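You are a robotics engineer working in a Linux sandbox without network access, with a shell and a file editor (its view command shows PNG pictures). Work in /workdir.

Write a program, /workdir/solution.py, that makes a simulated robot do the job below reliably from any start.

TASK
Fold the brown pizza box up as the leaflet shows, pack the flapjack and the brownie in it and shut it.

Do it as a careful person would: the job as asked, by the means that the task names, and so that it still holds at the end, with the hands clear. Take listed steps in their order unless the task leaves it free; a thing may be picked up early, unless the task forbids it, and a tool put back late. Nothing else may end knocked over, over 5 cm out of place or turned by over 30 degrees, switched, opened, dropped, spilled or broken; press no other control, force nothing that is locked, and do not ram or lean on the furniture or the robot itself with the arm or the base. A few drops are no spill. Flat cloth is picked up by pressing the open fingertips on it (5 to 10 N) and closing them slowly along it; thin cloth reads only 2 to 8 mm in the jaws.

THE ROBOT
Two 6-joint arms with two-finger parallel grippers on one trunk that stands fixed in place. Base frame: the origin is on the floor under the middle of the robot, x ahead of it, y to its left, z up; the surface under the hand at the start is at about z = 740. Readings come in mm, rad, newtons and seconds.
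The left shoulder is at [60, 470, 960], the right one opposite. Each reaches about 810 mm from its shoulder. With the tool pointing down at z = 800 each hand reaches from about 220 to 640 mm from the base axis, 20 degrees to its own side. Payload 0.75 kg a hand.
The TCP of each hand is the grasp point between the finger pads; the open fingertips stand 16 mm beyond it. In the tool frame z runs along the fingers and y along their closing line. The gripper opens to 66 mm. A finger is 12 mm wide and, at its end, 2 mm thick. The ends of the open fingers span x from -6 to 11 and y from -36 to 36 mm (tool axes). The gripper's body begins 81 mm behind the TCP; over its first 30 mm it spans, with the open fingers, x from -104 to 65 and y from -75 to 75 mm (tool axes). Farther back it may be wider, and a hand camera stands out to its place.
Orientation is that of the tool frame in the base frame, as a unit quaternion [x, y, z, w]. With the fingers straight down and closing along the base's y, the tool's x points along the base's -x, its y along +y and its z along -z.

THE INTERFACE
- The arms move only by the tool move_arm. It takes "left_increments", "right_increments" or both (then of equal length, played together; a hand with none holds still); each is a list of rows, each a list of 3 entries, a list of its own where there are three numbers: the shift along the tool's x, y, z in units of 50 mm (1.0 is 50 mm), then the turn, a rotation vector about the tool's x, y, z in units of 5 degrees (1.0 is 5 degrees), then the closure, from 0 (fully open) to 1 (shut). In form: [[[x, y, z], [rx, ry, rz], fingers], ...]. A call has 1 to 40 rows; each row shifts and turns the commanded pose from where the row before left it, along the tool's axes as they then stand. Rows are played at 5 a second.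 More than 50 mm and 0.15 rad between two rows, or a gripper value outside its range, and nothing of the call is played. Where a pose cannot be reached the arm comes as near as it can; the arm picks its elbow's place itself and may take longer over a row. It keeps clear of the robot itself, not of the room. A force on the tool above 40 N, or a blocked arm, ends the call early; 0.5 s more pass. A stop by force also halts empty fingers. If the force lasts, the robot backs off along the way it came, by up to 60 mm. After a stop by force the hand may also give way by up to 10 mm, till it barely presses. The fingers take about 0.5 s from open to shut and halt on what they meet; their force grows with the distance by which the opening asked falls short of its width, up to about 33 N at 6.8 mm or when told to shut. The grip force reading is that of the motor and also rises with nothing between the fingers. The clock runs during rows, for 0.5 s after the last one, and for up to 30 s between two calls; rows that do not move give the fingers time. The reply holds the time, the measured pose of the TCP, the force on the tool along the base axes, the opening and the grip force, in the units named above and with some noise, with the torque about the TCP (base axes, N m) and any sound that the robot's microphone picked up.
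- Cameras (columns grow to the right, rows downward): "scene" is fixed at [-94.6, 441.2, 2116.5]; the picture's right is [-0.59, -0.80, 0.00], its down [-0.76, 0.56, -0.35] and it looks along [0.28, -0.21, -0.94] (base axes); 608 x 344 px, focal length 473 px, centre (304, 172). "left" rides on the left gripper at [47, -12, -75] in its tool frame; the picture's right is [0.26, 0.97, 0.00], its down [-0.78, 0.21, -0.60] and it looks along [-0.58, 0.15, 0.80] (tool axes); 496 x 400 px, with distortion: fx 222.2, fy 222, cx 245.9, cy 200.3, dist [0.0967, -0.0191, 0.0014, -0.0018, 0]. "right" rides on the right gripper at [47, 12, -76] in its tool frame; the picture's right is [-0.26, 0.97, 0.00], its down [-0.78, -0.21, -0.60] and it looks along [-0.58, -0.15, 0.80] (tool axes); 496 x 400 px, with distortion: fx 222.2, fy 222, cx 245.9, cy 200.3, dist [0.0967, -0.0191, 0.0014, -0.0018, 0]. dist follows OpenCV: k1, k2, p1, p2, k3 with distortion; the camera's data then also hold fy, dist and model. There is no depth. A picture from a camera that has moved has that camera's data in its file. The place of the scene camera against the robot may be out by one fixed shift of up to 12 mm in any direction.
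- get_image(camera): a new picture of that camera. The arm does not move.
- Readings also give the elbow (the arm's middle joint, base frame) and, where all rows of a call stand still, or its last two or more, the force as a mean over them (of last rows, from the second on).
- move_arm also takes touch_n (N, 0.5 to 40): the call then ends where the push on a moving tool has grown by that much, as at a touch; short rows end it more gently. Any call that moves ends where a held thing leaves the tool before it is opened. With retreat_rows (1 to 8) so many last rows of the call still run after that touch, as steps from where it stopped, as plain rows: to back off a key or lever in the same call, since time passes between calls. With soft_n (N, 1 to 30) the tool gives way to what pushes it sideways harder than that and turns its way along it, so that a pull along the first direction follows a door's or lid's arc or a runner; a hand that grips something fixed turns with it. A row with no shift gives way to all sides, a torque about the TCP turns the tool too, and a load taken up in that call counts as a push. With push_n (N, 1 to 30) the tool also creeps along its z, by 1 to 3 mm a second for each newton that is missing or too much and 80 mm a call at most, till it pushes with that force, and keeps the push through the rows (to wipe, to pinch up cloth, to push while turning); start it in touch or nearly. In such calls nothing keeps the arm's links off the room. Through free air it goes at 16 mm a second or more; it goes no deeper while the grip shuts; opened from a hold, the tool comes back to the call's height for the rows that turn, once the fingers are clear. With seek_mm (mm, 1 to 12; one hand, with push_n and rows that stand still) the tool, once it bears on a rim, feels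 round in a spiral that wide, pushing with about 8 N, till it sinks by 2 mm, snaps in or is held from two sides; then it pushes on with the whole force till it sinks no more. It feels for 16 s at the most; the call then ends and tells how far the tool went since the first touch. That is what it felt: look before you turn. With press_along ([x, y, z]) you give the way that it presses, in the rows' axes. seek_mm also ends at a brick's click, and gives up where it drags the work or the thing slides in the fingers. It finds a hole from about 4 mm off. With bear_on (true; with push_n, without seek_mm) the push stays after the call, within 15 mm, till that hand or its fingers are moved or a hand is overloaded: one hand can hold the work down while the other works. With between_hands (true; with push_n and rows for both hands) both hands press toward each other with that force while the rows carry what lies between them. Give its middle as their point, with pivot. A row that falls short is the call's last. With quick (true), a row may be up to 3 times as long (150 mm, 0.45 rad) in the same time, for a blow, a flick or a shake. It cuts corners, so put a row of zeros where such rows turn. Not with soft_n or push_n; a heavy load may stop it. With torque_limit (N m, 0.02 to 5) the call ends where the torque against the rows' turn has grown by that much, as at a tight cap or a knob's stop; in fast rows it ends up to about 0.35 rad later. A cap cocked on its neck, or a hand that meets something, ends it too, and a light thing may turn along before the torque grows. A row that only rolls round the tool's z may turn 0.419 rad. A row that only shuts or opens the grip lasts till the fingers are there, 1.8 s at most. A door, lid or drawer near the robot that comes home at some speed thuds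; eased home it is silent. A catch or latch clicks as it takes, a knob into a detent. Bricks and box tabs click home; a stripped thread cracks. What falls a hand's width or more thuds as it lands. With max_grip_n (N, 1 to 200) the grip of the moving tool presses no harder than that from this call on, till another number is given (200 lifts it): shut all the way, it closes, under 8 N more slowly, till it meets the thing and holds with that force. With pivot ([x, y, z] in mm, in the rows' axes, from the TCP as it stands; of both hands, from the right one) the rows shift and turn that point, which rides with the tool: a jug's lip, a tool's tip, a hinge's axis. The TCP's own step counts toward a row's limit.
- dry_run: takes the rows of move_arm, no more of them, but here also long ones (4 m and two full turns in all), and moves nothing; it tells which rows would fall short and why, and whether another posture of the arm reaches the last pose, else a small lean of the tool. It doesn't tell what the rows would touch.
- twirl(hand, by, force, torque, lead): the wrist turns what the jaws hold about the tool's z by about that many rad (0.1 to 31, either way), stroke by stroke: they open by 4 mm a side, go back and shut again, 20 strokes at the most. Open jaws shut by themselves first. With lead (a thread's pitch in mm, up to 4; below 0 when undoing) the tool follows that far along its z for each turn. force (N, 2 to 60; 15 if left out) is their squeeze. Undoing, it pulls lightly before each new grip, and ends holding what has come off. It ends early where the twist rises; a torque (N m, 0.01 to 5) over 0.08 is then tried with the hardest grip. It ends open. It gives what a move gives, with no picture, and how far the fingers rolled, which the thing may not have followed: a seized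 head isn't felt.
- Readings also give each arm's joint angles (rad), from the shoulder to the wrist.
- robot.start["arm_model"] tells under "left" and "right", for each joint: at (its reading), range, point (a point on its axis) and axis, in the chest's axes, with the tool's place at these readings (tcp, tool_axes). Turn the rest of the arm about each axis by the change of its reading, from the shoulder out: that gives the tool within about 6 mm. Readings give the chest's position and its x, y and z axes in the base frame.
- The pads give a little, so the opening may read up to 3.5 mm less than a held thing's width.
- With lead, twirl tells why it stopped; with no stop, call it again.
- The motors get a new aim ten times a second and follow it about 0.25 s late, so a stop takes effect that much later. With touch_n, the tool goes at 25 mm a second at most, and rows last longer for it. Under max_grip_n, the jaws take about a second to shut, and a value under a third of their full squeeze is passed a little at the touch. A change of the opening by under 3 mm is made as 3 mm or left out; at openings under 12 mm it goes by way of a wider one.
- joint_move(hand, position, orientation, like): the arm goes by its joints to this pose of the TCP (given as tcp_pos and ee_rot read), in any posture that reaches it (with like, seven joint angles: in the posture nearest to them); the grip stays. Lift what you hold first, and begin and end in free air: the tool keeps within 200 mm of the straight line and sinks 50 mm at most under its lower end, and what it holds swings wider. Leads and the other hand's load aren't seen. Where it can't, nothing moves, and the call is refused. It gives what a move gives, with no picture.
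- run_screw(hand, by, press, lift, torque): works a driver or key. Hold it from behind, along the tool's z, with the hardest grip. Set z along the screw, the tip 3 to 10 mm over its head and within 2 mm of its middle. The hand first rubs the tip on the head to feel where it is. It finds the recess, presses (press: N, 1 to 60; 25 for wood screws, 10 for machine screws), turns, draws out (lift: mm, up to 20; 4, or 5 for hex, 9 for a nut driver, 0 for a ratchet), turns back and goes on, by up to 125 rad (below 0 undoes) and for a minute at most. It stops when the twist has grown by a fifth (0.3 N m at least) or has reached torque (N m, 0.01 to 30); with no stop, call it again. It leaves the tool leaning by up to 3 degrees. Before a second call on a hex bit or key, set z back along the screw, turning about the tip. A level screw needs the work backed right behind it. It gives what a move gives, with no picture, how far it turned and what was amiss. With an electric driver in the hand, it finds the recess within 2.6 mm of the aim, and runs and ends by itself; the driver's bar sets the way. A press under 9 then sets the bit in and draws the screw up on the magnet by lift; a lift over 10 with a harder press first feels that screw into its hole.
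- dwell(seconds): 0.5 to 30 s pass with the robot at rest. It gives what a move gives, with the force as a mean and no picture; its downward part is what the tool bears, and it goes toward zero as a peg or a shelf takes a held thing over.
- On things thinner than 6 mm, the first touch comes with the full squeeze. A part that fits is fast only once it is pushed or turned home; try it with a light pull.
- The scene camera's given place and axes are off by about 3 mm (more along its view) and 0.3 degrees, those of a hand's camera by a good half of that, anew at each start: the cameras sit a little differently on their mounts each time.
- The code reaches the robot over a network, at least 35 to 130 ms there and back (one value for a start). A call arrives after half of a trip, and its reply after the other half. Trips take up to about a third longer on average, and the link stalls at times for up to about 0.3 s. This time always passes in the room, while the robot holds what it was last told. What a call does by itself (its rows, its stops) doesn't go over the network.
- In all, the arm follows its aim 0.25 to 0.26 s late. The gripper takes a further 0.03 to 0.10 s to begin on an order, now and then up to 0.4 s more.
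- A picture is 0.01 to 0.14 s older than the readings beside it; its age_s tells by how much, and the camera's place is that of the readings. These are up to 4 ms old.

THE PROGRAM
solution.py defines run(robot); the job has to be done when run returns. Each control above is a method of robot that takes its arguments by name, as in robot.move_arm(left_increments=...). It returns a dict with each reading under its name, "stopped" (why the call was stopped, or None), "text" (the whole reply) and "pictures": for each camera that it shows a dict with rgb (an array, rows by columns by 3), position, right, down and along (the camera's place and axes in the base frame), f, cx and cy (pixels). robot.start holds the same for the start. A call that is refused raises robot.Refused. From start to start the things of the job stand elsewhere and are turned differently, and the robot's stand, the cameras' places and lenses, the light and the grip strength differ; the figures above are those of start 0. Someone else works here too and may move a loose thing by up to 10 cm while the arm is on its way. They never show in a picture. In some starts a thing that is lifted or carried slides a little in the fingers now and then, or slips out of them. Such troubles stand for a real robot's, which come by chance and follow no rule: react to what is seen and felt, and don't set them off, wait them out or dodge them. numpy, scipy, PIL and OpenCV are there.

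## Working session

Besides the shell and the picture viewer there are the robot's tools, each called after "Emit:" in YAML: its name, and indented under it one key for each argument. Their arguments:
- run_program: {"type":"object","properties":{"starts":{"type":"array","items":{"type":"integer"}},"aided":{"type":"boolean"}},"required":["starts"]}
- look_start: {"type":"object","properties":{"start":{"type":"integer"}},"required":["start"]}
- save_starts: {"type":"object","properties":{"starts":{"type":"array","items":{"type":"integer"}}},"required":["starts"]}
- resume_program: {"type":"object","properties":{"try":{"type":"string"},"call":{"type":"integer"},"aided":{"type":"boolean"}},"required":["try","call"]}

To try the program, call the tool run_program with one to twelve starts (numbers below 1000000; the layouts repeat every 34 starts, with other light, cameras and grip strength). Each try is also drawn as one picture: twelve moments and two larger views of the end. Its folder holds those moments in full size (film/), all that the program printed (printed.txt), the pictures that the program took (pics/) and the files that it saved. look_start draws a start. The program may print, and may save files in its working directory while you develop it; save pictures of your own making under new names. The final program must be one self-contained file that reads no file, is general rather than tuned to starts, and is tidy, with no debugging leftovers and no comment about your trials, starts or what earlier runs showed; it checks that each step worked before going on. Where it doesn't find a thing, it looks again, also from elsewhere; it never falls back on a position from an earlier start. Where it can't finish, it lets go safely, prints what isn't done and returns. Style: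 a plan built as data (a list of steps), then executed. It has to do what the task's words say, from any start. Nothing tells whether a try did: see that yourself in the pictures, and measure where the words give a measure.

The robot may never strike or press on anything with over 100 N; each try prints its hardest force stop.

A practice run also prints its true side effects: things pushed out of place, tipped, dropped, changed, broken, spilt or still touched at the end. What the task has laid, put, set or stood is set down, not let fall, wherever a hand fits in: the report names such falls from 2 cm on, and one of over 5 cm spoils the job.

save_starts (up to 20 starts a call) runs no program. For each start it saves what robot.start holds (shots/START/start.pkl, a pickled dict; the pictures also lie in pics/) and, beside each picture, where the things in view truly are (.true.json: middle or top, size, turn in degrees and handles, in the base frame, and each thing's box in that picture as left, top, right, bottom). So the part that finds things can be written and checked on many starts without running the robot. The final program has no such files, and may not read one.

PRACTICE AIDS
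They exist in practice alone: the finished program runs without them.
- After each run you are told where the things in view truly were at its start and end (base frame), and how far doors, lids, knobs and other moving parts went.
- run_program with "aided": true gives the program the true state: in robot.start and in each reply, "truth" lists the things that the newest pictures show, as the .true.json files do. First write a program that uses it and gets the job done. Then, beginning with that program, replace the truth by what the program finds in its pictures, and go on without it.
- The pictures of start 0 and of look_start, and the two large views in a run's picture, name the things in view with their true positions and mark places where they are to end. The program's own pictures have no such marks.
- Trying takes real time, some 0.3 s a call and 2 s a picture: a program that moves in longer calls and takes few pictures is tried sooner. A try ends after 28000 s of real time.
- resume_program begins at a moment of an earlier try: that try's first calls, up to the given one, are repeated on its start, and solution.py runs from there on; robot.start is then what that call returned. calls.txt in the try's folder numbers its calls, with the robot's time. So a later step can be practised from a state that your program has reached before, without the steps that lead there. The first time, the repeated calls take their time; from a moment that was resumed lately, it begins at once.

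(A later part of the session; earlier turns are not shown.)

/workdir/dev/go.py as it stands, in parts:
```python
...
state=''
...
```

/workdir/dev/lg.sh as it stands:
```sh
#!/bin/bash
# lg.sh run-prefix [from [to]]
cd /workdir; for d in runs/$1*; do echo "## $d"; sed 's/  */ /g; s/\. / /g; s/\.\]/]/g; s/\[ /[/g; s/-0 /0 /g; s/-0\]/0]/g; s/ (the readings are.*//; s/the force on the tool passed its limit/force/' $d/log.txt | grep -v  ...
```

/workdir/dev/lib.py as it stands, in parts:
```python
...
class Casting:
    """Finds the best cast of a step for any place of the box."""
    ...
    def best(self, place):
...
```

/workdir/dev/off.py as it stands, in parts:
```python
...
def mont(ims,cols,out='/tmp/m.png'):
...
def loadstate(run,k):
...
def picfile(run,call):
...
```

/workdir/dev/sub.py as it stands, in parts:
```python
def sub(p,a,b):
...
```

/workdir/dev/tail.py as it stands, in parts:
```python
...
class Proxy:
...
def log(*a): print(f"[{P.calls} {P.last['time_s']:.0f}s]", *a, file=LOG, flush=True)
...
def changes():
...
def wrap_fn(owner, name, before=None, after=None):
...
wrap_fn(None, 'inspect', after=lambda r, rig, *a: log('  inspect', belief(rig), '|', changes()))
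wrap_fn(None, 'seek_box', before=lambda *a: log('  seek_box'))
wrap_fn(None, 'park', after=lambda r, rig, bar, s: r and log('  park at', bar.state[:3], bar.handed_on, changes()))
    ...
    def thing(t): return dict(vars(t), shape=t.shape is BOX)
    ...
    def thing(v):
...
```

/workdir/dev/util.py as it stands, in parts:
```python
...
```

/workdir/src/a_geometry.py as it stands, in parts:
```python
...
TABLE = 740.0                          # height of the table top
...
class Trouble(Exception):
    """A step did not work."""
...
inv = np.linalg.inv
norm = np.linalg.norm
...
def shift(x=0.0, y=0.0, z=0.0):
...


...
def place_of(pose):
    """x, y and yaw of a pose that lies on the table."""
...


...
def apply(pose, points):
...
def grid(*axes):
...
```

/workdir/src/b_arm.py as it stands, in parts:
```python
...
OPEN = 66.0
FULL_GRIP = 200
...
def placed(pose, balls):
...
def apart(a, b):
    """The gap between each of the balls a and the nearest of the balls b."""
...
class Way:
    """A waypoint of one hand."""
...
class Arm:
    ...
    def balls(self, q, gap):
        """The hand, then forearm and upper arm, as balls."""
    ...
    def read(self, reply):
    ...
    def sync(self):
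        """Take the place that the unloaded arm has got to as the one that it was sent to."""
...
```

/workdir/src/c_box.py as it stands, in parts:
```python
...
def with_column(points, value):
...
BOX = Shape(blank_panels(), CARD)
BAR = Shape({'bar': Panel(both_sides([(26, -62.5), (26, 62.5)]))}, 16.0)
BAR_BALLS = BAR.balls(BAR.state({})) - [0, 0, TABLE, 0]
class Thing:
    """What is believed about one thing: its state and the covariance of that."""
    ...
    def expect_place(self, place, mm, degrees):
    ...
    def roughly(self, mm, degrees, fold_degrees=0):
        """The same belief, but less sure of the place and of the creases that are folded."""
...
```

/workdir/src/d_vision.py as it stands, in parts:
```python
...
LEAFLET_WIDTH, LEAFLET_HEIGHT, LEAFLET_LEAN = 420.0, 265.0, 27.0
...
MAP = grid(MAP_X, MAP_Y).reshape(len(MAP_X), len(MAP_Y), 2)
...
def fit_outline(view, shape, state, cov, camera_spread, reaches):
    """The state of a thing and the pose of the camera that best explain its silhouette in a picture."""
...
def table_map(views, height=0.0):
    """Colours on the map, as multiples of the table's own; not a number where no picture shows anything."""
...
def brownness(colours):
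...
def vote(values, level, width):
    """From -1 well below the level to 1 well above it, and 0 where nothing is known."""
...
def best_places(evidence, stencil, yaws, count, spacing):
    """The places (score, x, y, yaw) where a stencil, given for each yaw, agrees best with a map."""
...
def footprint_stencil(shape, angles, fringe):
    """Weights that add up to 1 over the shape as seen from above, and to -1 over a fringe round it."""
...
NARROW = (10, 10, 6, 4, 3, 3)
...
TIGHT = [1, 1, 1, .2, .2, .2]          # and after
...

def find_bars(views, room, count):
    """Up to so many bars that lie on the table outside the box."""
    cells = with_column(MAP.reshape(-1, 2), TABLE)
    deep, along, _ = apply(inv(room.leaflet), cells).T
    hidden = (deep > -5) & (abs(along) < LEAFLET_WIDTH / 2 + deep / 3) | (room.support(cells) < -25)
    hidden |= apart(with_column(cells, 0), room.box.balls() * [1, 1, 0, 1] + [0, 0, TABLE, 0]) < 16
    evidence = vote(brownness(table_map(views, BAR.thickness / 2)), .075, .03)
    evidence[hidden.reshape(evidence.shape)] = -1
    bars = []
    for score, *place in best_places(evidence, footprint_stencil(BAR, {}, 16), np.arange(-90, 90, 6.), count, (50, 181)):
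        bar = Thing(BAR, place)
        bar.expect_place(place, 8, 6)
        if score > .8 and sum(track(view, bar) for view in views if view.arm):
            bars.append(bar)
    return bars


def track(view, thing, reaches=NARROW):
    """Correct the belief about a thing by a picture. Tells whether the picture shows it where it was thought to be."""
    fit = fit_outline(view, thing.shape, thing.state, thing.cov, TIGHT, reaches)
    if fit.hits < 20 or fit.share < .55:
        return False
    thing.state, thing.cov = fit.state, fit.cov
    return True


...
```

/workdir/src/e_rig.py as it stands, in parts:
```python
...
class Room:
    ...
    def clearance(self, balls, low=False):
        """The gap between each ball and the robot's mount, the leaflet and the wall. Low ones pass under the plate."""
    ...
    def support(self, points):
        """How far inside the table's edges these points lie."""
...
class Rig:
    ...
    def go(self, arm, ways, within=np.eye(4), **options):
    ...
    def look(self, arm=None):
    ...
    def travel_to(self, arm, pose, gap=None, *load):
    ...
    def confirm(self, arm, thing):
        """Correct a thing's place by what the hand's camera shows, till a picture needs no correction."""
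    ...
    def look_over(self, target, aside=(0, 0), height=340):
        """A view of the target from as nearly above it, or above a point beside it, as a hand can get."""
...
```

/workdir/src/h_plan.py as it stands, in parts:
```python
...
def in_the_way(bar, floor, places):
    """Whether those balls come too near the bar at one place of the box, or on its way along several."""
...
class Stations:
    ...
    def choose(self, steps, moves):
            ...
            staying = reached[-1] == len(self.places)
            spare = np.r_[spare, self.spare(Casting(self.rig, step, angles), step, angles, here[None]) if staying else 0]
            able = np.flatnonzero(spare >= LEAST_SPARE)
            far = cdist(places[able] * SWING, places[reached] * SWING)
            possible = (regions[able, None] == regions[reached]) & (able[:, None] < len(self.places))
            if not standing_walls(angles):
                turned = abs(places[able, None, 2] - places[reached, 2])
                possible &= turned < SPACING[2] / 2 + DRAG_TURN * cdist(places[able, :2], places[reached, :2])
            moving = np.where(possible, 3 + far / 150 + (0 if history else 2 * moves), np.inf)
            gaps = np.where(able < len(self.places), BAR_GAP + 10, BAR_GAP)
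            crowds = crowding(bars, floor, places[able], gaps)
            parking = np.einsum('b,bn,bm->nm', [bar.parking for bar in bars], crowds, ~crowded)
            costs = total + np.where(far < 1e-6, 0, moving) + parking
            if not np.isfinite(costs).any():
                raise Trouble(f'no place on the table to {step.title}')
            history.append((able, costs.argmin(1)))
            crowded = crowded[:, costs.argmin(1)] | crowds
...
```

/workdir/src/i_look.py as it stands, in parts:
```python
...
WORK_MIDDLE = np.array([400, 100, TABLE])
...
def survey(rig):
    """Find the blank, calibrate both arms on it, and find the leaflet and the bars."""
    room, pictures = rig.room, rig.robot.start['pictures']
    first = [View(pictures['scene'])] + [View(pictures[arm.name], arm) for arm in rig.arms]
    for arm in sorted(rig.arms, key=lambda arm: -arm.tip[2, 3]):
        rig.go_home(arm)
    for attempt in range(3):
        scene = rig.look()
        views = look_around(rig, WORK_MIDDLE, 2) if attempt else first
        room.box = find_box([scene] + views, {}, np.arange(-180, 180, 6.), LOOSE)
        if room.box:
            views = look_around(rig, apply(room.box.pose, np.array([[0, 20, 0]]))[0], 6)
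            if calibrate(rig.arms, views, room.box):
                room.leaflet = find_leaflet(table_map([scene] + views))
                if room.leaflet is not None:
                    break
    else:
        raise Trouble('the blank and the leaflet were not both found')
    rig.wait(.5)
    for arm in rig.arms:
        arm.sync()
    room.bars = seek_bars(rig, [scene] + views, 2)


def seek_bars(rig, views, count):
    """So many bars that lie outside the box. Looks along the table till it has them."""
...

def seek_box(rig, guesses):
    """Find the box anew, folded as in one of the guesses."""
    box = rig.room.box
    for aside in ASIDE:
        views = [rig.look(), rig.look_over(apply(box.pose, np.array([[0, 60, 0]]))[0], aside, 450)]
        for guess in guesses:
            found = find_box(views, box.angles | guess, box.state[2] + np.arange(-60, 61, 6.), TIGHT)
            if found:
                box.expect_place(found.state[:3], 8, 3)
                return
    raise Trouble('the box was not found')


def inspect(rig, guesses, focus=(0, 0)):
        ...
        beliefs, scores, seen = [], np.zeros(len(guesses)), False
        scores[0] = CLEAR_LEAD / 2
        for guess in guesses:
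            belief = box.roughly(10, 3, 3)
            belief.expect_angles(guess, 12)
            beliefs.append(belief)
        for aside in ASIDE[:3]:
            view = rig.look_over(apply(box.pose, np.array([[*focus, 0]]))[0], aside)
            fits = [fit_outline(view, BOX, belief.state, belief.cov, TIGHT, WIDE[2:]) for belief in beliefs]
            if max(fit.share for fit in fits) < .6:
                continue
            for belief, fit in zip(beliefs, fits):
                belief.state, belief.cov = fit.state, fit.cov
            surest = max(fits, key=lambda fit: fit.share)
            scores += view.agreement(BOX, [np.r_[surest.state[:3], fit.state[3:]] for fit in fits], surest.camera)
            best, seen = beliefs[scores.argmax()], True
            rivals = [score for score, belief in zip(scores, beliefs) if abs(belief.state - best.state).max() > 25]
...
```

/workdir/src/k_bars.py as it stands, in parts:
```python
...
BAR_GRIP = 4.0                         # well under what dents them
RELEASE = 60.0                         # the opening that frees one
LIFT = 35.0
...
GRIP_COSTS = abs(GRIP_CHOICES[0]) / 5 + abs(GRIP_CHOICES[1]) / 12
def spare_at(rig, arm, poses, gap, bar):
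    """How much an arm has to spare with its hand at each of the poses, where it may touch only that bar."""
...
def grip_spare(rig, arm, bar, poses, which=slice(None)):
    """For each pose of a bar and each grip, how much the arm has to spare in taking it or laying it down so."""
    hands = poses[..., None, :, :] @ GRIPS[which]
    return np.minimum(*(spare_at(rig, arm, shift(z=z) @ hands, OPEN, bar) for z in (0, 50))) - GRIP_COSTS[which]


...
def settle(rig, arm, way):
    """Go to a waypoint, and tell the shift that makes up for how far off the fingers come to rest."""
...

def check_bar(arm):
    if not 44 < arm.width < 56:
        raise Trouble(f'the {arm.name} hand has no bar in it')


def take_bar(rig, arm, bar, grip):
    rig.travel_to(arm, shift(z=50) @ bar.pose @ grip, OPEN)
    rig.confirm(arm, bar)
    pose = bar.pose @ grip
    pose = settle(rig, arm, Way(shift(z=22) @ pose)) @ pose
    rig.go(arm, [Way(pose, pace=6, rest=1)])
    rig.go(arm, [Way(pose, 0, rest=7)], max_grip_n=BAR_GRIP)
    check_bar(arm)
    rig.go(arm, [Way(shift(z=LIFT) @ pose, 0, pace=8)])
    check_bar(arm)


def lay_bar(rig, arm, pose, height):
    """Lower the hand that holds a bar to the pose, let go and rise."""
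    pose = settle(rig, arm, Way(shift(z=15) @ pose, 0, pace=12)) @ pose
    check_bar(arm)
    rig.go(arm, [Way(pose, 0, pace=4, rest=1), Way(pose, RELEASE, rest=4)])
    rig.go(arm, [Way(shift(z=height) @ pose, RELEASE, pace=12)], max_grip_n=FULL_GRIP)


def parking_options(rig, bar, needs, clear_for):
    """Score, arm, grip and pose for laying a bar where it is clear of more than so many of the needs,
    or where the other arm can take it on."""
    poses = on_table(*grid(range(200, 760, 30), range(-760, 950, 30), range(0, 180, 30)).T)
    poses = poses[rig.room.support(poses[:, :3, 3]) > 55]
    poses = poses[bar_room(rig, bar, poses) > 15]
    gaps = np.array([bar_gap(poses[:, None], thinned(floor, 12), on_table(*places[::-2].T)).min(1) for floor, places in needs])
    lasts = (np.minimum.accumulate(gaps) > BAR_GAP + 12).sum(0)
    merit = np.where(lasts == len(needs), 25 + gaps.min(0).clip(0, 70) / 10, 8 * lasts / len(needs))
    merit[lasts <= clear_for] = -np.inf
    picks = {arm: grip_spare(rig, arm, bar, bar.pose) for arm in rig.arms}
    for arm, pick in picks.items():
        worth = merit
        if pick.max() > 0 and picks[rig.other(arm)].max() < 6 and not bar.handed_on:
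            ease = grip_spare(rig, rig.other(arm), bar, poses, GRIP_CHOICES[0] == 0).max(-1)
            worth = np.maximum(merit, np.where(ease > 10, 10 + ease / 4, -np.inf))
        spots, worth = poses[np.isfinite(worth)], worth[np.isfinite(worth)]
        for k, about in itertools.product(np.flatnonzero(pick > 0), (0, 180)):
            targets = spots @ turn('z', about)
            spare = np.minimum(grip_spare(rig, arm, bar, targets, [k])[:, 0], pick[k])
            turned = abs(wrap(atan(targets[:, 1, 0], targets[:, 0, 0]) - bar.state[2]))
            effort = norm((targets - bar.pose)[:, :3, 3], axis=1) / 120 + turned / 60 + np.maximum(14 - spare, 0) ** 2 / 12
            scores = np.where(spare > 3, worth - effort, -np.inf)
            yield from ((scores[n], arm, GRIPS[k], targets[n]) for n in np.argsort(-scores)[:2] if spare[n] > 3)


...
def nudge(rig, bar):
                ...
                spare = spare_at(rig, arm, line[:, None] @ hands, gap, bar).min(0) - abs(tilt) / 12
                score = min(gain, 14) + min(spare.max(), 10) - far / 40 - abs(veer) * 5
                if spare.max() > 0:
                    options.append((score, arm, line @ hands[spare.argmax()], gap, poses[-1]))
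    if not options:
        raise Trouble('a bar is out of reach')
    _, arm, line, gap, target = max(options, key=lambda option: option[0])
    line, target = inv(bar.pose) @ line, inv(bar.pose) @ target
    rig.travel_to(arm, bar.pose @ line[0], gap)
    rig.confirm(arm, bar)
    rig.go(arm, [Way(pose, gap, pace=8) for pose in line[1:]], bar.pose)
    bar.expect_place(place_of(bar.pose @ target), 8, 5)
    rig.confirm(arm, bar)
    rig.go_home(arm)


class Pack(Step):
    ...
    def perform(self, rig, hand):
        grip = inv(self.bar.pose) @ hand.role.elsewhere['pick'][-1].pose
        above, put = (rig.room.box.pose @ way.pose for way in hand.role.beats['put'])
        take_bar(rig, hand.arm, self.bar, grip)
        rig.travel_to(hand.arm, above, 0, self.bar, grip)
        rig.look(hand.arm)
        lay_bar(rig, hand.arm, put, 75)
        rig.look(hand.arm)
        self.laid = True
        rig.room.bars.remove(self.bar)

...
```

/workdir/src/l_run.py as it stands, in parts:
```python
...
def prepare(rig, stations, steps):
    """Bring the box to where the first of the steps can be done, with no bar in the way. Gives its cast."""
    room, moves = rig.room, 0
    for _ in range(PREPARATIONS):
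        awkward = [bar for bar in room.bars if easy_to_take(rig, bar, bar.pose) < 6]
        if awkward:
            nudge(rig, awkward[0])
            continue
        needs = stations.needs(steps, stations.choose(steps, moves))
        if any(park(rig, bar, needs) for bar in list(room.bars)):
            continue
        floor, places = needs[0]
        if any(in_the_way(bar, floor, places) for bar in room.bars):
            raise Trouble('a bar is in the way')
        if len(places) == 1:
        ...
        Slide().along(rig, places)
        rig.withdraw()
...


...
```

```bash
cd /workdir; cat > /tmp/a.py <<'EOF'
from sub import sub
s=open('src/d_vision.py').read()
a=s.index('def find_bars(');b=s.index('def track(')
s=s[:a]+'''def find_bar(views, room, bar):
    """Look in the views for a bar on the table, apart from the other things. Tells whether there is one."""
    cells = with_column(MAP.reshape(-1, 2), TABLE)
    deep, along, _ = apply(inv(room.leaflet), cells).T
    hidden = (deep > -5) & (abs(along) < LEAFLET_WIDTH / 2 + deep / 3) | (room.support(cells) < -25)
    known = np.vstack([thing.balls() for thing in [room.box] + room.bars if not thing.lost])
    hidden |= apart(with_column(cells, 0), known * [1, 1, 0, 0] + [0, 0, TABLE, 0]) < 17
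    evidence = vote(brownness(table_map(views, BAR.thickness / 2)), .075, .03)
    evidence[hidden.reshape(evidence.shape)] = -1
    score, *place = best_places(evidence, footprint_stencil(BAR, {}, 16), np.arange(-90, 90, 6.), 1, (0, 0))[0]
    found = Thing(BAR, place).roughly(8, 6)
    if score > .8 and sum(track(view, found) for view in views if view.arm):
        bar.state, bar.cov, bar.lost = found.state, found.cov, False
    return not bar.lost


'''+s[b:]
open('src/d_vision.py','w').write(s)
s=open('src/i_look.py').read()
a=s.index('    room.bars = seek_bars(');b=s.index('def seek_box(')
s=s[:a]+'''    for _ in range(2):
        bar = Thing(BAR, (*WORK_MIDDLE[:2], 0))
        bar.lost = True
        seek_bar(rig, bar, [scene] + views)
        room.bars.append(bar)


def seek_bar(rig, bar, views=()):
    """Find a lost bar in the views, or else look where it last was and then along the table."""
    targets = [bar.pose[:3, 3], *apply(rig.room.leaflet, grid([-230], (-400, -150, 100, 350), [0]))]
    while not (views and find_bar(views, rig.room, bar)):
        if not targets:
            raise Trouble('a bar was not found')
        with suppress(Trouble):
            views = [*views, rig.look_over(targets.pop(0), height=400)]


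def miss_bars(view, bars):
    """Note the bars that ought to show in a view and do not."""
    for bar in bars:
        belief = bar.roughly(4, 2)
        fit = fit_outline(view, BAR, belief.state, belief.cov, TIGHT, NARROW)
        bar.lost |= fit.due > 25 and (fit.share < .4 or norm(fit.state[:2] - bar.state[:2]) > 10)


'''+s[b:]
open('src/i_look.py','w').write(s)
sub('i_look.py',"""            fits = [fit_outline(view, BOX, belief.state""","""            miss_bars(view, rig.room.bars)
            fits = [fit_outline(view, BOX, belief.state""")
sub('k_bars.py',"""    return np.minimum(*(spare_at(rig, arm, shift(z=z) @ hands, OPEN, bar) for z in (0, 50))) - GRIP_COSTS[which]
""","""    spare = np.minimum(*(spare_at(rig, arm, shift(z=z) @ hands, OPEN, bar) for z in (0, 50))) - GRIP_COSTS[which]
    return np.minimum(spare, rig.room.clearance(placed(poses, BAR_BALLS)).min(-1, keepdims=True) + 18)
""")
s=open('src/k_bars.py').read()
a=s.index('def check_bar(');b=s.index('def parking_options(')
s=s[:a]+'''def check_bar(arm):
    if not arm.holds_bar:
        raise Trouble(f'the {arm.name} hand has no bar in it')


def take_bar(rig, arm, bar, grip):
    rig.travel_to(arm, shift(z=50) @ bar.pose @ grip, OPEN)
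    rig.confirm(arm, bar)
    correction = settle(rig, arm, Way(shift(z=22) @ bar.pose @ grip))
    rig.confirm(arm, bar)
    pose = correction @ bar.pose @ grip
    rig.go(arm, [Way(shift(z=22) @ pose), Way(pose, pace=8)])
    rig.go(arm, [Way(pose, 0, rest=7)], max_grip_n=BAR_GRIP)
    check_bar(arm)
    rig.go(arm, [Way(shift(z=LIFT) @ pose, 0, pace=8)])
    check_bar(arm)


def lay_bar(rig, arm, bar, grip, target, height):
    """Carry the bar that is held to so high over its target, lower it, let go and rise again."""
    pose = target @ grip
    rig.travel_to(arm, shift(z=height) @ pose, 0, bar, grip)
    pose = settle(rig, arm, Way(shift(z=15) @ pose, 0, pace=12)) @ pose
    check_bar(arm)
    rig.go(arm, [Way(pose, 0, pace=4, rest=1)])
    rig.go(arm, [Way(pose, RELEASE, rest=4)])
    bar.expect_place(place_of(target), 6, 4)
    rig.go(arm, [Way(shift(z=max(height, 50)) @ pose, RELEASE, pace=12)], max_grip_n=FULL_GRIP)


def move_bar(rig, arm, bar, grip, target, height):
    """Take a bar to the target. If that fails while the bar is still held, it is laid back."""
    bar.lost = True
    take_bar(rig, arm, bar, grip)
    try:
        lay_bar(rig, arm, bar, grip, target, height)
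    except Trouble:
        if arm.holds_bar:
            arm.sync()
            lay_bar(rig, arm, bar, grip, bar.pose, LIFT)
        else:
            bar.expect_place(place_of(arm.tip @ inv(grip)), 30, 30)
        raise


'''+s[b:]
open('src/k_bars.py','w').write(s)
sub('k_bars.py',"""            take_bar(rig, arm, bar, grip)
            rig.travel_to(arm, shift(z=LIFT) @ target @ grip, 0, bar, grip)
            lay_bar(rig, arm, target @ grip, 50)
            bar.expect_place(place_of(target), 6, 4)
            bar.handed_on = any(in_the_way(bar, *need) for need in needs)
            rig.confirm(arm, bar)
""","""            move_bar(rig, arm, bar, grip, target, LIFT)
            rig.confirm(arm, bar)
            bar.lost, bar.handed_on = False, any(in_the_way(bar, *need) for need in needs)
""")
sub('k_bars.py',"""    rig.travel_to(arm, bar.pose @ line[0], gap)
""","""    bar.lost = True
    rig.travel_to(arm, bar.pose @ line[0], gap)
""")
sub('k_bars.py',"""    bar.expect_place(place_of(bar.pose @ target), 8, 5)
    rig.confirm(arm, bar)
""","""    bar.expect_place(place_of(bar.pose @ target), 8, 5)
""")
sub('k_bars.py',"""        above, put = (rig.room.box.pose @ way.pose for way in hand.role.beats['put'])
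        take_bar(rig, hand.arm, self.bar, grip)
        rig.travel_to(hand.arm, above, 0, self.bar, grip)
        rig.look(hand.arm)
        lay_bar(rig, hand.arm, put, 75)
        rig.look(hand.arm)
""","""        move_bar(rig, hand.arm, self.bar, grip, rig.room.box.pose @ hand.role.beats['put'][-1].pose @ inv(grip), 75)
""")
sub('l_run.py',"""        awkward = [bar""","""        for bar in room.bars:
            if bar.lost:
                seek_bar(rig, bar)
        awkward = [bar""")
sub('h_plan.py',"""            moving = np.where(possible, 3 + far / 150 + (0 if history else 2 * moves), np.inf)""",
"""            moving = np.where(possible, 3 + far / 150 + 3 * (far < 12) + (0 if history else .5 + 2 * moves), np.inf)""")
sub('/workdir/dev/tail.py',"wrap_fn(None, 'seek_box', before","wrap_fn(None, 'seek_bar', after=lambda r, rig, bar, *a: log('  seek_bar', bar.state[:3], changes()))\nwrap_fn(None, 'seek_box', before")
EOF
./py /tmp/a.py
cat > dev/mock_extra.py <<'EOF'
def seek_bar(rig,bar,views=()): bar.lost=False
EOF
python3 dev/go.py 99 1 055 12
```

```text
resume 055_start12 call 386
```

Emit:
resume_program:
  try: "055_start12"
  call: 386
  aided: true

```text
start 12: the program ran to its end; ended at 1478 s after 127 calls; force stops 0; side effects: none; picture: runs/059_start12/film.png
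truly, at the start (base frame, mm): brown pizza box middle [330.0, 9.0, 741.0], turned 0.0 degrees; flapjack middle [257.0, -355.0, 748.0], turned -143.0 degrees; brown pizza box inside top [330.0, 11.0, 743.0], turned 0.0 degrees; brownie middle [443.0, -264.0, 748.0], turned -76.0 degrees; brown pizza box back wall middle [329.0, 129.0, 741.0], turned to -0.0 degrees (shut 90.0, open 0.0); brown pizza box right side middle [445.0, 10.0, 741.0], turned to -0.0 degrees (shut 90.0, open 0.0); brown pizza box right back ear middle [444.0, 127.0, 741.0], turned to 0.0 degrees (shut 90.0, open 0.0); brown pizza box left side middle [214.0, 9.0, 741.0], turned to 0.0 degrees (shut 90.0, open 0.0); brown pizza box left back ear middle [214.0, 126.0, 741.0], turned to 0.0 degrees (shut 90.0, open 0.0); brown pizza box front wall middle [330.0, -111.0, 741.0], turned to -0.0 degrees (shut 90.0, open 0.0); brown pizza box lid middle [329.0, 244.0, 741.0], turned to 0.0 degrees (shut 90.0, open 0.0); brown pizza box right front ear middle [445.0, -108.0, 741.0], turned to -0.0 degrees (shut 90.0, open 0.0); brown pizza box wall top middle [330.0, -143.0, 741.0], turned to -0.0 degrees (shut 90.0, open 0.0); brown pizza box right lid wing middle [433.0, 248.0, 741.0], turned to 0.0 degrees (shut 90.0, open 0.0); brown pizza box left front ear middle [215.0, -109.0, 741.0], turned to -0.0 degrees (shut 90.0, open 0.0); brown pizza box left lid wing middle [224.0, 248.0, 741.0], turned to 0.0 degrees (shut 90.0, open 0.0)
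truly, at the end (base frame, mm): brown pizza box middle [328.0, -70.0, 741.0], turned 2.0 degrees; flapjack middle [331.0, -99.0, 751.0], turned -88.0 degrees; brown pizza box inside top [328.0, -68.0, 743.0], turned 2.0 degrees; brownie middle [325.0, -36.0, 751.0], turned -87.0 degrees; brown pizza box lid flap middle [314.0, 270.0, 757.0], turned to 39.0 degrees (shut 90.0, open 0.0)
truly, parts that move: brown pizza box back wall turns from 90 (shut) to 0 (open) degrees: -0 at the start, -3.3 to 1.3 on the way, 1 at the end; brown pizza box right side turns from 90 (shut) to 0 (open) degrees: -0 at the start, -0 to 90.2 on the way, 89 at the end; brown pizza box right back ear turns from 90 (shut) to 0 (open) degrees: 0 at the start, 0 to 89.2 on the way, 88.9 at the end; brown pizza box left side turns from 90 (shut) to 0 (open) degrees: 0 at the start, 0 to 89.9 on the way, 89.9 at the end; brown pizza box left back ear turns from 90 (shut) to 0 (open) degrees: 0 at the start, 0 to 88.5 on the way, 88.1 at the end; brown pizza box front wall turns from 90 (shut) to 0 (open) degrees: -0 at the start, -0 to 89.6 on the way, 89.6 at the end; brown pizza box lid turns from 90 (shut) to 0 (open) degrees: 0 at the start, -6.1 to 1.5 on the way, -1.3 at the end; brown pizza box right front ear turns from 90 (shut) to 0 (open) degrees: -0 at the start, -0 to -0 on the way, -0 at the end
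```

```bash
cd /workdir; dev/lg.sh 059
```

```text
## runs/059_start12
[386 1095s] == 12 pack a bar
[386 1095s] cast right spare 11 at [304 -89 0]
[389 1108s] r confirm [251 -355 38] 
[391 1110s] r confirm [251 -355 38] 
[394 1116s] took w50.7 f2.7 fx=255 fz=786
[399 1126s] laid fx=312 fy=-116 fz=751 fyaw=-90 by=-53
[403 1135s] inspect err [-5 -2 0] rb:93/89 WT:62/80 | 
[403 1135s] == 13 shut the lid
[403 1135s] cast left spare 8 at [304 -89 0]
[405 1140s] r confirm err [-7 -2 0] rb:93/89 WT:62/80 
[406 1143s] r take lag[2 1 4] F[-4 -6 10] w2 LID=0 x=312 y=-81 fx=314 fy=-110 bx=311 by=-47
[409 1147s] l confirm err [-3 -1 0] rb:93/89 WT:62/80 
[410 1153s] l start lag[-1 3 1] F[1 0 -1] w0 
[413 1170s] l raise lag[0 1 5] F[-1 3 0] w0 FL=39 by=-45
[415 1176s] r free lag[-2 -1 -4] F[1 1 -2] w26 fx=316
[416 1178s] l lower lag[-2 0 1] F[0 0 1] w0 
[418 1185s] r catch lag[0 0 -1] F[0 0 1] w66 
[419 1188s] l block lag[0 0 3] F[-2 2 1] w0 
[420 1192s] r tuck lag[0 1 -1] F[-1 -1 0] w66 by=-47
[421 1193s] r press lag[-3 -2 -3] F[1 0 1] w66 
[423 1203s] r off lag[3 1 1] F[0 -1 -2] w66 
[424 1205s] l leave lag[0 0 3] F[0 0 -2] w0 
[430 1220s] inspect err [-5 -3 0] rb:93/89 FW:93/90 WT:62/80 LID:-3/0 FL:62/39 | 
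[430 1220s] cast left spare 7 at [307 -84 0]
[432 1226s] r confirm err [-5 -4 0] rb:93/89 FW:93/90 WT:62/80 LID:-3/0 FL:62/39 
[433 1229s] r take lag[4 2 7] F[-4 -5 11] w2 x=317 y=-74 fx=320 fy=-103 bx=315 by=-40
[437 1233s] l confirm err [-3 -3 0] rb:93/89 FW:93/90 WT:62/80 LID:-3/0 FL:62/39 
[438 1239s] l start lag[4 -1 2] F[0 -1 -1] w0 FL=52
[441 1256s] l raise lag[5 0 5] F[-3 3 0] w0 FL=39
[443 1263s] r free lag[-1 2 -1] F[2 2 -1] w26 byaw=-88
[444 1265s] l lower lag[5 -1 2] F[0 -1 1] w0 
[446 1272s] r catch lag[1 -2 -2] F[0 -1 1] w66 
[447 1275s] l block lag[2 -1 3] F[-2 3 2] w0 
[448 1278s] r tuck lag[0 -3 0] F[-2 -2 0] w66 y=-78 fy=-108 by=-44
[449 1280s] r press lag[-3 -4 -5] F[0 1 0] w66 
[451 1290s] r off lag[4 -3 3] F[-1 -1 -2] w66 
[452 1291s] l leave lag[2 -3 4] F[0 0 -2] w0 
[458 1306s] inspect err [-4 -3 0] rb:93/89 FW:92/90 WT:61/80 LID:-6/-1 FL:62/39 | 
[458 1306s] cast left spare 7 at [313 -81 1]
[460 1312s] r confirm err [-4 -3 0] rb:93/89 FW:92/90 WT:61/80 LID:-6/-1 FL:62/39 
[461 1314s] r take lag[4 1 7] F[-4 -5 11] w2 x=323 y=-72 fx=325 fy=-101 bx=320 by=-38
[464 1319s] l confirm err [-3 -4 0] rb:93/89 FW:92/90 WT:61/80 LID:-6/-1 FL:62/39 
[465 1325s] l start lag[0 1 1] F[-1 0 -1] w0 FL=52
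[468 1342s] l raise lag[1 0 2] F[-2 3 -1] w0 FL=39
[470 1348s] r free lag[3 -2 -1] F[3 0 -1] w26 
[471 1350s] l lower lag[0 0 2] F[0 -1 0] w0 
[473 1357s] r catch lag[-1 0 -1] F[0 1 1] w66 
[474 1360s] l block lag[1 1 3] F[-2 2 1] w0 
[475 1364s] r tuck lag[0 -1 0] F[-2 -2 0] w66 
[476 1365s] r press lag[-3 -1 -5] F[0 1 1] w66 
[478 1375s] r off lag[2 2 2] F[-1 0 -1] w66 
[479 1377s] l leave lag[2 0 1] F[-1 0 -1] w0 
[485 1392s] inspect err [-5 -3 1] rb:93/89 FW:92/90 WT:61/80 FL:62/39 | 
[485 1392s] cast left spare 7 at [319 -73 2]
[487 1397s] r confirm err [-5 -4 1] rb:93/89 FW:92/90 WT:61/80 FL:62/39 
[488 1400s] r take lag[2 1 4] F[-4 -5 10] w2 x=327 y=-67 yaw=2 fx=329 fy=-97 fyaw=-88 bx=323 by=-34
[491 1404s] l confirm err [-2 -3 0] rb:93/89 FW:92/90 WT:61/80 FL:62/39 
[492 1410s] l start lag[1 0 0] F[1 0 -2] w0 FL=52
[495 1427s] l raise lag[2 -1 2] F[-3 3 0] w0 FL=39 fy=-95 by=-32
[497 1434s] r free lag[-2 1 0] F[3 1 -1] w26 
[498 1436s] l lower lag[0 -1 0] F[0 0 0] w0 
[500 1442s] r catch lag[-1 -1 0] F[0 1 1] w66 
[501 1445s] l block lag[1 -1 0] F[-2 2 1] w0 
[502 1449s] r tuck lag[-1 -1 -1] F[-1 -2 0] w66 x=328 y=-70 fx=331 fy=-99 bx=325 by=-36
[503 1450s] r press lag[-2 0 -5] F[1 0 1] w66 
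[505 1460s] r off lag[-1 0 0] F[1 0 -2] w66 
[506 1462s] l leave lag[2 -2 1] F[0 1 -2] w0 
[512 1477s] inspect err [-5 -2 1] rb:93/89 FW:92/90 WT:60/80 LID:2/-1 FL:62/39 | 
FAILED Traceback (most recent call last):
 File "solution.py", line 2293, in run
 carry_out(rig, stations, plan); plan.pop(0)
 ~~~~~~~~~^^^^^^^^^^^^^^^^^^^^^
 File "solution.py", line 2169, in carry_out
 raise Trouble(f'could not {step.title}')
<run_path>.Trouble: could not shut the lid

[513 1477s] end 
```

```bash
cd /workdir; grep -n "def \|^class " dev/ops0.py | tr '\n' ';' ; echo; sed -n '/def shut3/,/def zzz/p' dev/ops0.py | head -120
```

```text
2:def unit(v): return np.asarray(v,float)/np.linalg.norm(v);3:def leaning(lean,side,flip=1):;7:def hinge(u,v,push): return T([u,v,0],rotv([0,0,np.radians(push)]));8:class X:;9:    def __init__(s,robot):;11:    def look(s,*cams):;13:    def at(s,a): return (inv(s.F)@a.tip()@T(s.pt,np.eye(3)))[:3,3];14:    def show(s,tag,a): print(s.g.r['time_s'],tag,s.at(a).round(1),'F',s.F[:3,:3].T@a.force,state(s.g.r['truth']).replace(', 741.0','').replace('tilt0 ','')[3:],s.g.r['stopped'] or '',file=s.log,flush=True);15:    def P(s,u,v,z,az,tilt,roll=0): return s.B@T([u,v,z],orient(az,tilt,roll));16:    def up(s,a,h=90,**kw):;18:    def park(s,a):;20:    def hold(s,a,u,v,az,tilt,roll=0,f=26,side=(0,0)):;23:    def drag(s,a,to):;25:    def setup(s,H,O,flip):;27:        def Q(x,z): return F@T([x,0,z],O)@T(-pt,np.eye(3));28:        def A(th,r): t=np.radians(th);return Q(-r*np.cos(t),r*np.sin(t));29:        def ld(th,f,ft=0): t=np.radians(th);return F[:3,:3]@[f*np.cos(t)+ft*np.sin(t),0,-f*np.sin(t)+ft*np.cos(t)];31:    def lift(s,a,Q,A,ld,r,N,top,lead,step=5):;40:    def crease(s,a,H,r,O,flip,top,N=20,wait=7):;51:    def front(s,a,side,flip):;61:    def roll(s,a,side,flip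):;63:        def to(x,z,w,lean,f=0,**kw):;69:    def ear(s,a,su,sv,O,top=108,r=44,z=20,wait=6):;71:        def A(th,z=z): t=np.radians(th);return s.B@T([su*(86.5+z*.17-r*np.sin(t)),sv*(88.3+r*np.cos(t)),z],O);77:    def twist(s,a,su,sv,flip,top=140,r=40,z=30,wait=7,wall=86,t0=0):;81:        def A(th,z=z): return W@T([0,0,0],rotv([0,0,su*sv*np.radians(th)]))@T([0,sv*r,z],O);89:    def flick(s,a,Q,A,ld,r,N,top,n=6,z0=-1.5):;97:    def front(s,a,side,flip):;108:    def over(s,a,H,O,flip,top,rr=48,wait=7):;120:    def roll(s,a,side,flip,rho=20):;122:        def to(x,z,w,lean,f=0,**kw):;131:    def front(s,a,b,side,flip):;136:        def Q(x,z,lean): return F@T([x,0,z],leaning(lean,side,flip))@T(-s.pt,np.eye(3));137:        def A(th,r,lean): t=np.radians(th);return Q(-r*np.cos(t),r*np.sin(t),lean);145:    def roll(s,a,side,flip,rho=24):;147:        def to(x,z,w,lean,f=0,**kw):;155:    def carry(s,a,su,v,flip,to,yaw):;159:    def crease(s,a,H,r,O,flip,top,N=18,wait=7,peak=50):;169:    def shut(s,a,b):;172:        def lid(bw,l): return B@Tv(91.5,1.5)@Rx(bw)@Tv(57.1)@Rx(l);179:        def P(bw,l,r,off,tilt): return T((lid(bw,l)@Tv(r,-1.5-off))[:3,3],B[:3,:3]@orient(-90,tilt,0));188:    def over2(s,a,H,O,flip,top,rr=38,wait=7):;195:    def shut2(s,a,b):;198:        def lid(bw,l): return B@Tv(91.5,1.5)@Rx(bw)@Tv(57.1)@Rx(l);199:        def P(bw,l,r,off,tilt): return T((lid(bw,l)@Tv(r,-1.5-off))[:3,3],B[:3,:3]@orient(-90,tilt,0));209:    def shut2(s,a,b):;212:        def lid(bw,l): return B@Tv(91.5,1.5)@Rx(bw)@Tv(57.1)@Rx(l);213:        def P(bw,l,r,off,tilt): return T((lid(bw,l)@Tv(r,-1.5-off))[:3,3],B[:3,:3]@orient(-90,tilt,0));225:    def shut3(s,a,b):;228:        def lid(bw,l): return B@Tv(91.5,1.5)@Rx(bw)@Tv(57.1)@Rx(l);229:        def P(bw,l,r,off,tilt): return T((lid(bw,l)@Tv(r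,-1.5-off))[:3,3],B[:3,:3]@orient(-90,tilt,0));245:    def tuck(s,a,b,flip,e=30,sf=31,top=112):;248:        def V(beta,t,w,f=0):;252:        def to(beta,t,w,f=(0,0),mm=8):;259:    def tuck(s,a,b,flip,e=30):;262:        def lid(bw,l): return B@Tv(91.5,1.5)@Rx(bw)@Tv(57.1)@Rx(l);263:        def P(bw,l,r,off,tilt): return T((lid(bw,l)@Tv(r,-1.5-off))[:3,3],B[:3,:3]@orient(-90,tilt,0));265:        def V(beta,t,w,f=0):;269:        def to(beta,t,w,f=(0,0),mm=8):;
    def shut3(s,a,b):
        g=s.g;s.F=s.B;s.pt=np.zeros(3);B=s.B
        Rx=lambda d:T([0,0,0],rotv([np.radians(d),0,0]));Tv=lambda v,z=0,u=0:T([u,v,z],np.eye(3))
        def lid(bw,l): return B@Tv(91.5,1.5)@Rx(bw)@Tv(57.1)@Rx(l)
        def P(bw,l,r,off,tilt): return T((lid(bw,l)@Tv(r,-1.5-off))[:3,3],B[:3,:3]@orient(-90,tilt,0))
        W=lambda z:s.P(-86.5,-30,38,90,45,180)@T([0,0,-z],np.eye(3))
        g.jump(b,W(70));g.go(b,W(0),grip=.3);g.go(b,b.goal,b.goal,grip=1,load=[0,0,-2]);s.show('pinch',b)
        O=np.array([[0,-1,0],[-1,0,0],[0,0,-1.]])
        K=lambda bw,l,z=0:lid(bw,l)@Tv(115,25+z,-82)@Rx(-20)@T([0,0,0],O)
        g.jump(a,K(0,0,70));g.go(a,K(0,0),grip=.3);g.go(a,a.goal,a.goal,grip=1)
        g.go(a,*[K(t,min(t/4,12)) for t in range(5,56,5)],mm=15);s.show('raised',a);g.take(s.robot.dwell(seconds=6))
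        g.go(a,*[K(t,0) for t in range(50,19,-5)]);g.go(a,a.goal,a.goal,grip=.3);g.go(a,K(20,0,80));s.look('scene','left');s.show('free',a)
        g.jump(a,s.P(0,400,120,-90,55));g.go(a,s.P(0,400,15,-90,55),s.P(0,295,17,-90,55),grip=1,mm=12);s.show('under',a)
        for bw,l,r,tilt in((40,8,145,60),(80,14,135,55),(90,20,130,50),(90,42,130,35)):
            g.go(a,P(bw,l,r,0,tilt),mm=12);s.show(f'push {bw} {l}',a)
        g.take(s.robot.dwell(seconds=5))
        g.go(b,b.goal,b.goal,grip=.6,load=[0,0,0]);g.go(b,W(110));s.look('scene','right');s.show('alone',a)
        for l,r,tilt in((55,130,30),(68,130,25)):
            g.go(a,P(90,l,r,0,tilt),mm=6);s.show(f'push {l}',a)
        g.take(s.robot.dwell(seconds=8));g.go(a,P(90,55,130,0,30),P(90,30,130,0,35),P(90,20,130,30,35));s.look('scene','left','right');s.show('off',a)
    def tuck(s,a,b,flip,e=30,sf=31,top=112):
        g=s.g;s.F=B=s.B;s.pt=np.zeros(3)
        g.go(b,s.P(0,150,140,-90,30),s.P(0,125,45,-90,30),s.P(0,96,45,-90,30),grip=1);s.show('block',b)
        def V(beta,t,w,f=0):
            be=np.radians(beta);U=np.array([0,91.5-(173.4-e)*np.cos(be)+1.5*np.sin(be),58.6+(173.4-e)*np.sin(be)+1.5*np.cos(be)])
            s.pt=np.array([0,flip*w/2,0]);O=orient(90,t,90);O=O if O[1,1]*flip>0 else orient(90,t,-90)
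            return B@T(U,O)@T(-s.pt,np.eye(3))
        def to(beta,t,w,f=(0,0),mm=8):
            G=V(beta,t,w);ra=a.rows(a.path([G],mm),1-w/66,B[:3,:3]@[0,f[0],-f[1]]);rb=b.rows([b.goal]*len(ra),None,B[:3,:3]@[0,-f[0],0])
            g.play({a:ra,b:rb});s.show(f'V {beta} {t} {w}',a)
        g.jump(a,T([0,0,30],np.eye(3))@V(50,30,66));a.grip=0
        to(50,30,66);to(35,30,66,(0,2));to(26,32,60,(2,2));s.look('right');to(24,33,48,(5,2));to(22,35,37,(7,3));s.look("right");to(16,41,37,(7,3));to(12,44,37,(7,3));s.look('right')
        to(12,25,50,(0,3));to(11,12,66,(0,3));s.look('right');to(5,10,66,(0,4));to(0,10,66,(0,8));g.take(s.robot.dwell(seconds=8));s.show('held',a)
        to(3,10,66);to(25,10,66);g.go(b,s.P(0,125,45,-90,30));s.park(b);s.park(a);g.take(s.robot.dwell(seconds=10));s.look('scene','left','right');s.show('shut',a)
    def tuck(s,a,b,flip,e=30):
        g=s.g;s.F=B=s.B;s.pt=np.zeros(3)
        Rx=lambda d:T([0,0,0],rotv([np.radians(d),0,0]));Tv=lambda v,z=0,u=0:T([u,v,z],np.eye(3))
        def lid(bw,l): return B@Tv(91.5,1.5)@Rx(bw)@Tv(57.1)@Rx(l)
        def P(bw,l,r,off,tilt): return T((lid(bw,l)@Tv(r,-1.5-off))[:3,3],B[:3,:3]@orient(-90,tilt,0))
        g.go(b,P(90,42,125,0,45),P(90,52,110,0,50),P(90,62,95,0,55),mm=8);s.show('low',b);s.look('scene','right');B=s.F=s.B
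        def V(beta,t,w,f=0):
            be=np.radians(beta);U=np.array([0,91.5-(173.4-e)*np.cos(be)+1.5*np.sin(be),58.6+(173.4-e)*np.sin(be)+1.5*np.cos(be)])
            s.pt=np.array([0,flip*w/2,0]);O=orient(90,t,90);O=O if O[1,1]*flip>0 else orient(90,t,-90)
            return B@T(U,O)@T(-s.pt,np.eye(3))
        def to(beta,t,w,f=(0,0),mm=8):
            G=V(beta,t,w);ra=a.rows(a.path([G],mm),1-w/66,B[:3,:3]@[0,f[0],-f[1]]);rb=b.rows([b.goal]*len(ra),None,B[:3,:3]@[0,-f[0],0])
            g.play({a:ra,b:rb});s.show(f'V {beta} {t} {w}',a)
        g.go(a,a.goal@T([0,0,-30],np.eye(3)));g.jump(a,T([0,-90,50],np.eye(3))@V(36,30,66));a.grip=0
        to(38,30,66);to(25,30,66,(0,2));s.look('right')
        g.go(b,P(90,62,80,20,55),s.P(0,125,100,-90,50),s.P(0,125,45,-90,35),s.P(0,96,45,-90,30),grip=1);s.show('block',a)
        to(24,33,52,(4,2));to(22,35,37,(7,3));s.look('right');to(16,41,37,(7,3));to(12,44,37,(7,3));s.look('right')
        to(12,25,50,(0,3));to(11,12,66,(0,3));s.look('right');to(5,10,66,(0,4));to(0,10,66,(0,8));g.take(s.robot.dwell(seconds=8));s.show('held',a)
        to(3,10,66);to(25,10,66);g.go(b,s.P(0,125,45,-90,30));s.park(b);s.park(a);g.take(s.robot.dwell(seconds=10));s.look('scene','left','right');s.show('shut',a)
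```

```bash
cd /workdir; ls runs/059_start12/film; cat > /tmp/a.py <<'EOF'
from off import *
fs=sorted(glob.glob('runs/059_start12/film/*.png'))
print(cv2.imread(fs[0]).shape)
mont([cv2.imread(picfile('059',c)) for c in (408,436)]+[cv2.resize(cv2.imread(f),None,fx=.7,fy=.7) for f in fs[1:5]],3)
EOF
./py /tmp/a.py
```

```text
00_936s.png
01_985s.png
02_1038s.png
03_1095s.png
04_1153s.png
05_1214s.png
06_1214s.png
07_1278s.png
08_1346s.png
09_1423s.png
10_1478s.png
11_1478s.png
(400, 640, 3)
```

View /tmp/m.png

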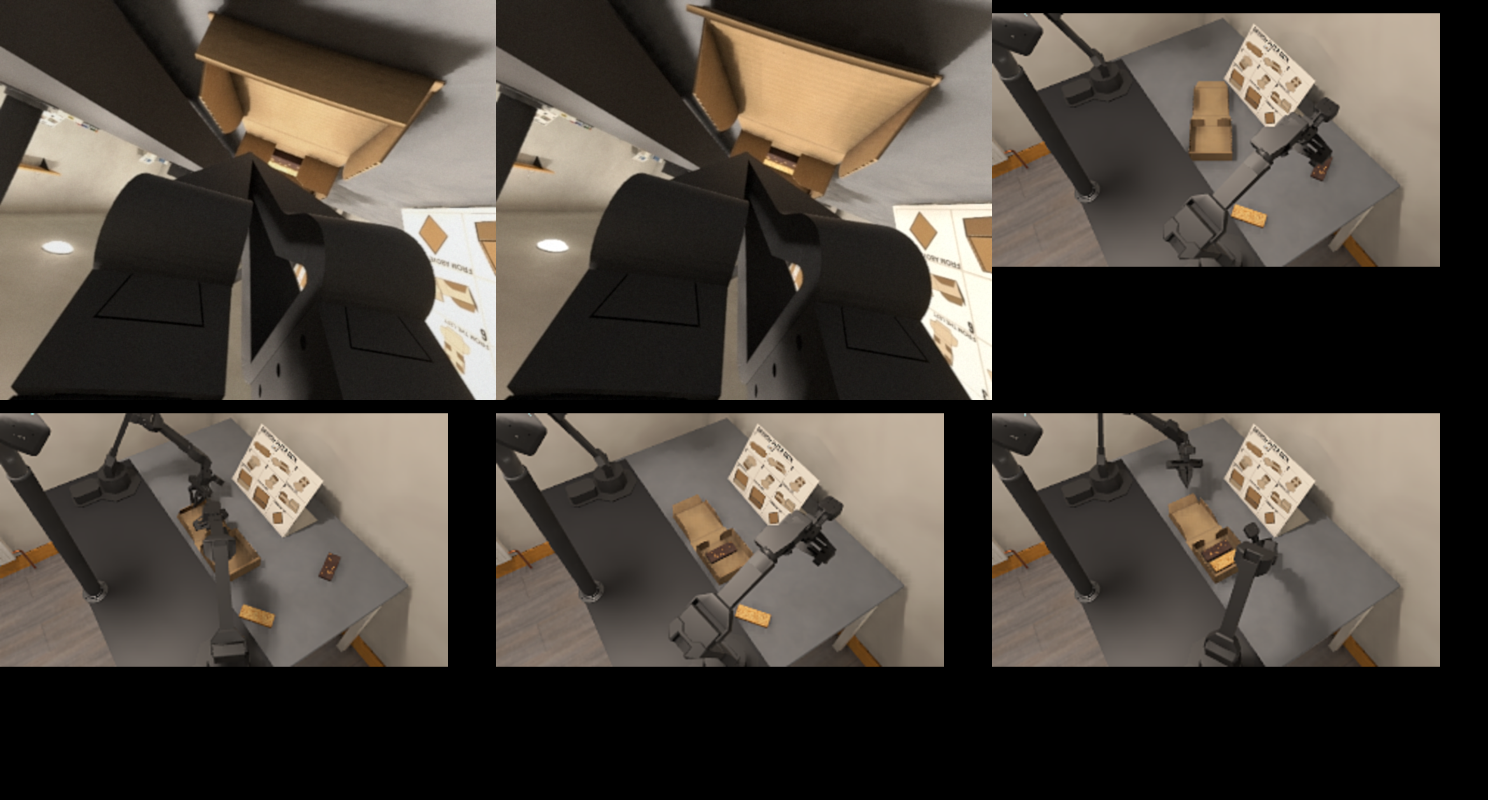

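```bash
cd /workdir; cat > /tmp/a.py <<'EOF'
from off import *
rig,plan=loadstate('059',13)
step=plan[0];ang=rig.room.box.angles
c=Casting(rig,step,ang);b=c.best(rig.room.box.state[:3]);print(b.spare,b.arm.name)
print(b.roles[1].beats['take'][1].pose)
for r,room in zip(c.helps[0].roles,c.helps[0].room): print(r.beats['take'][1].pose[:3,3],r.beats['take'][1].pose[:3,2],r.beats['take'][1].pose[:3,0],room)
print(ang)
EOF
./py /tmp/a.py
```

```text
7.663332829940149 left
[[  0.   -1.    0.   86.4]
 [ -0.7   0.    0.7 -30. ]
 [ -0.7  -0.   -0.7  39.1]
 [  0.    0.    0.    1. ]]
[ 86.4 -45.   39.1] [ 0.   0.7 -0.7] [ 0.  -0.7 -0.7] 10.587706372477378
[ 86.4 -30.   39.1] [ 0.   0.7 -0.7] [ 0.  -0.7 -0.7] 25.0
[ 86.4 -30.   39.1] [ 0.   0.7 -0.7] [-0.   0.7  0.7] 11.066956152095514
[ 86.4 -30.   40.4] [ 0.   0.8 -0.6] [ 0.  -0.6 -0.8] 18.419439662891335
[-84.9 -45.   39.1] [-0.   0.7 -0.7] [-0.  -0.7 -0.7] 8.977050943577495
[-84.9 -30.   39.1] [-0.   0.7 -0.7] [0.  0.7 0.7] 9.989796114522662
[-84.9 -30.   39.1] [-0.   0.7 -0.7] [-0.  -0.7 -0.7] 25.0
[-84.9 -30.   40.3] [-0.   0.8 -0.6] [-0.  -0.6 -0.8] 17.239777989611888
{'base': np.float64(-5.884243481611146e-07), 'front wall': np.float64(91.50937374726965), 'wall top': np.float64(62.26473681856363), 'inner wall': np.float64(98.98460306106278), 'back wall': np.float64(-3.7626960070012964e-07), 'lid': np.float64(-1.621897456079943e-07), 'flap': np.float64(61.97885318703782), 'right wall': np.float64(90.12971745517174), 'right wing': np.float64(94.06594094161437), 'right back ear': np.float64(93.39292382194354), 'right front ear': np.float64(90.0), 'left wall': np.float64(92.37472535367523), 'left wing': np.float64(93.81830310692474), 'left back ear': np.float64(89.99403700735823), 'left front ear': np.float64(89.9097666617283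)}
```

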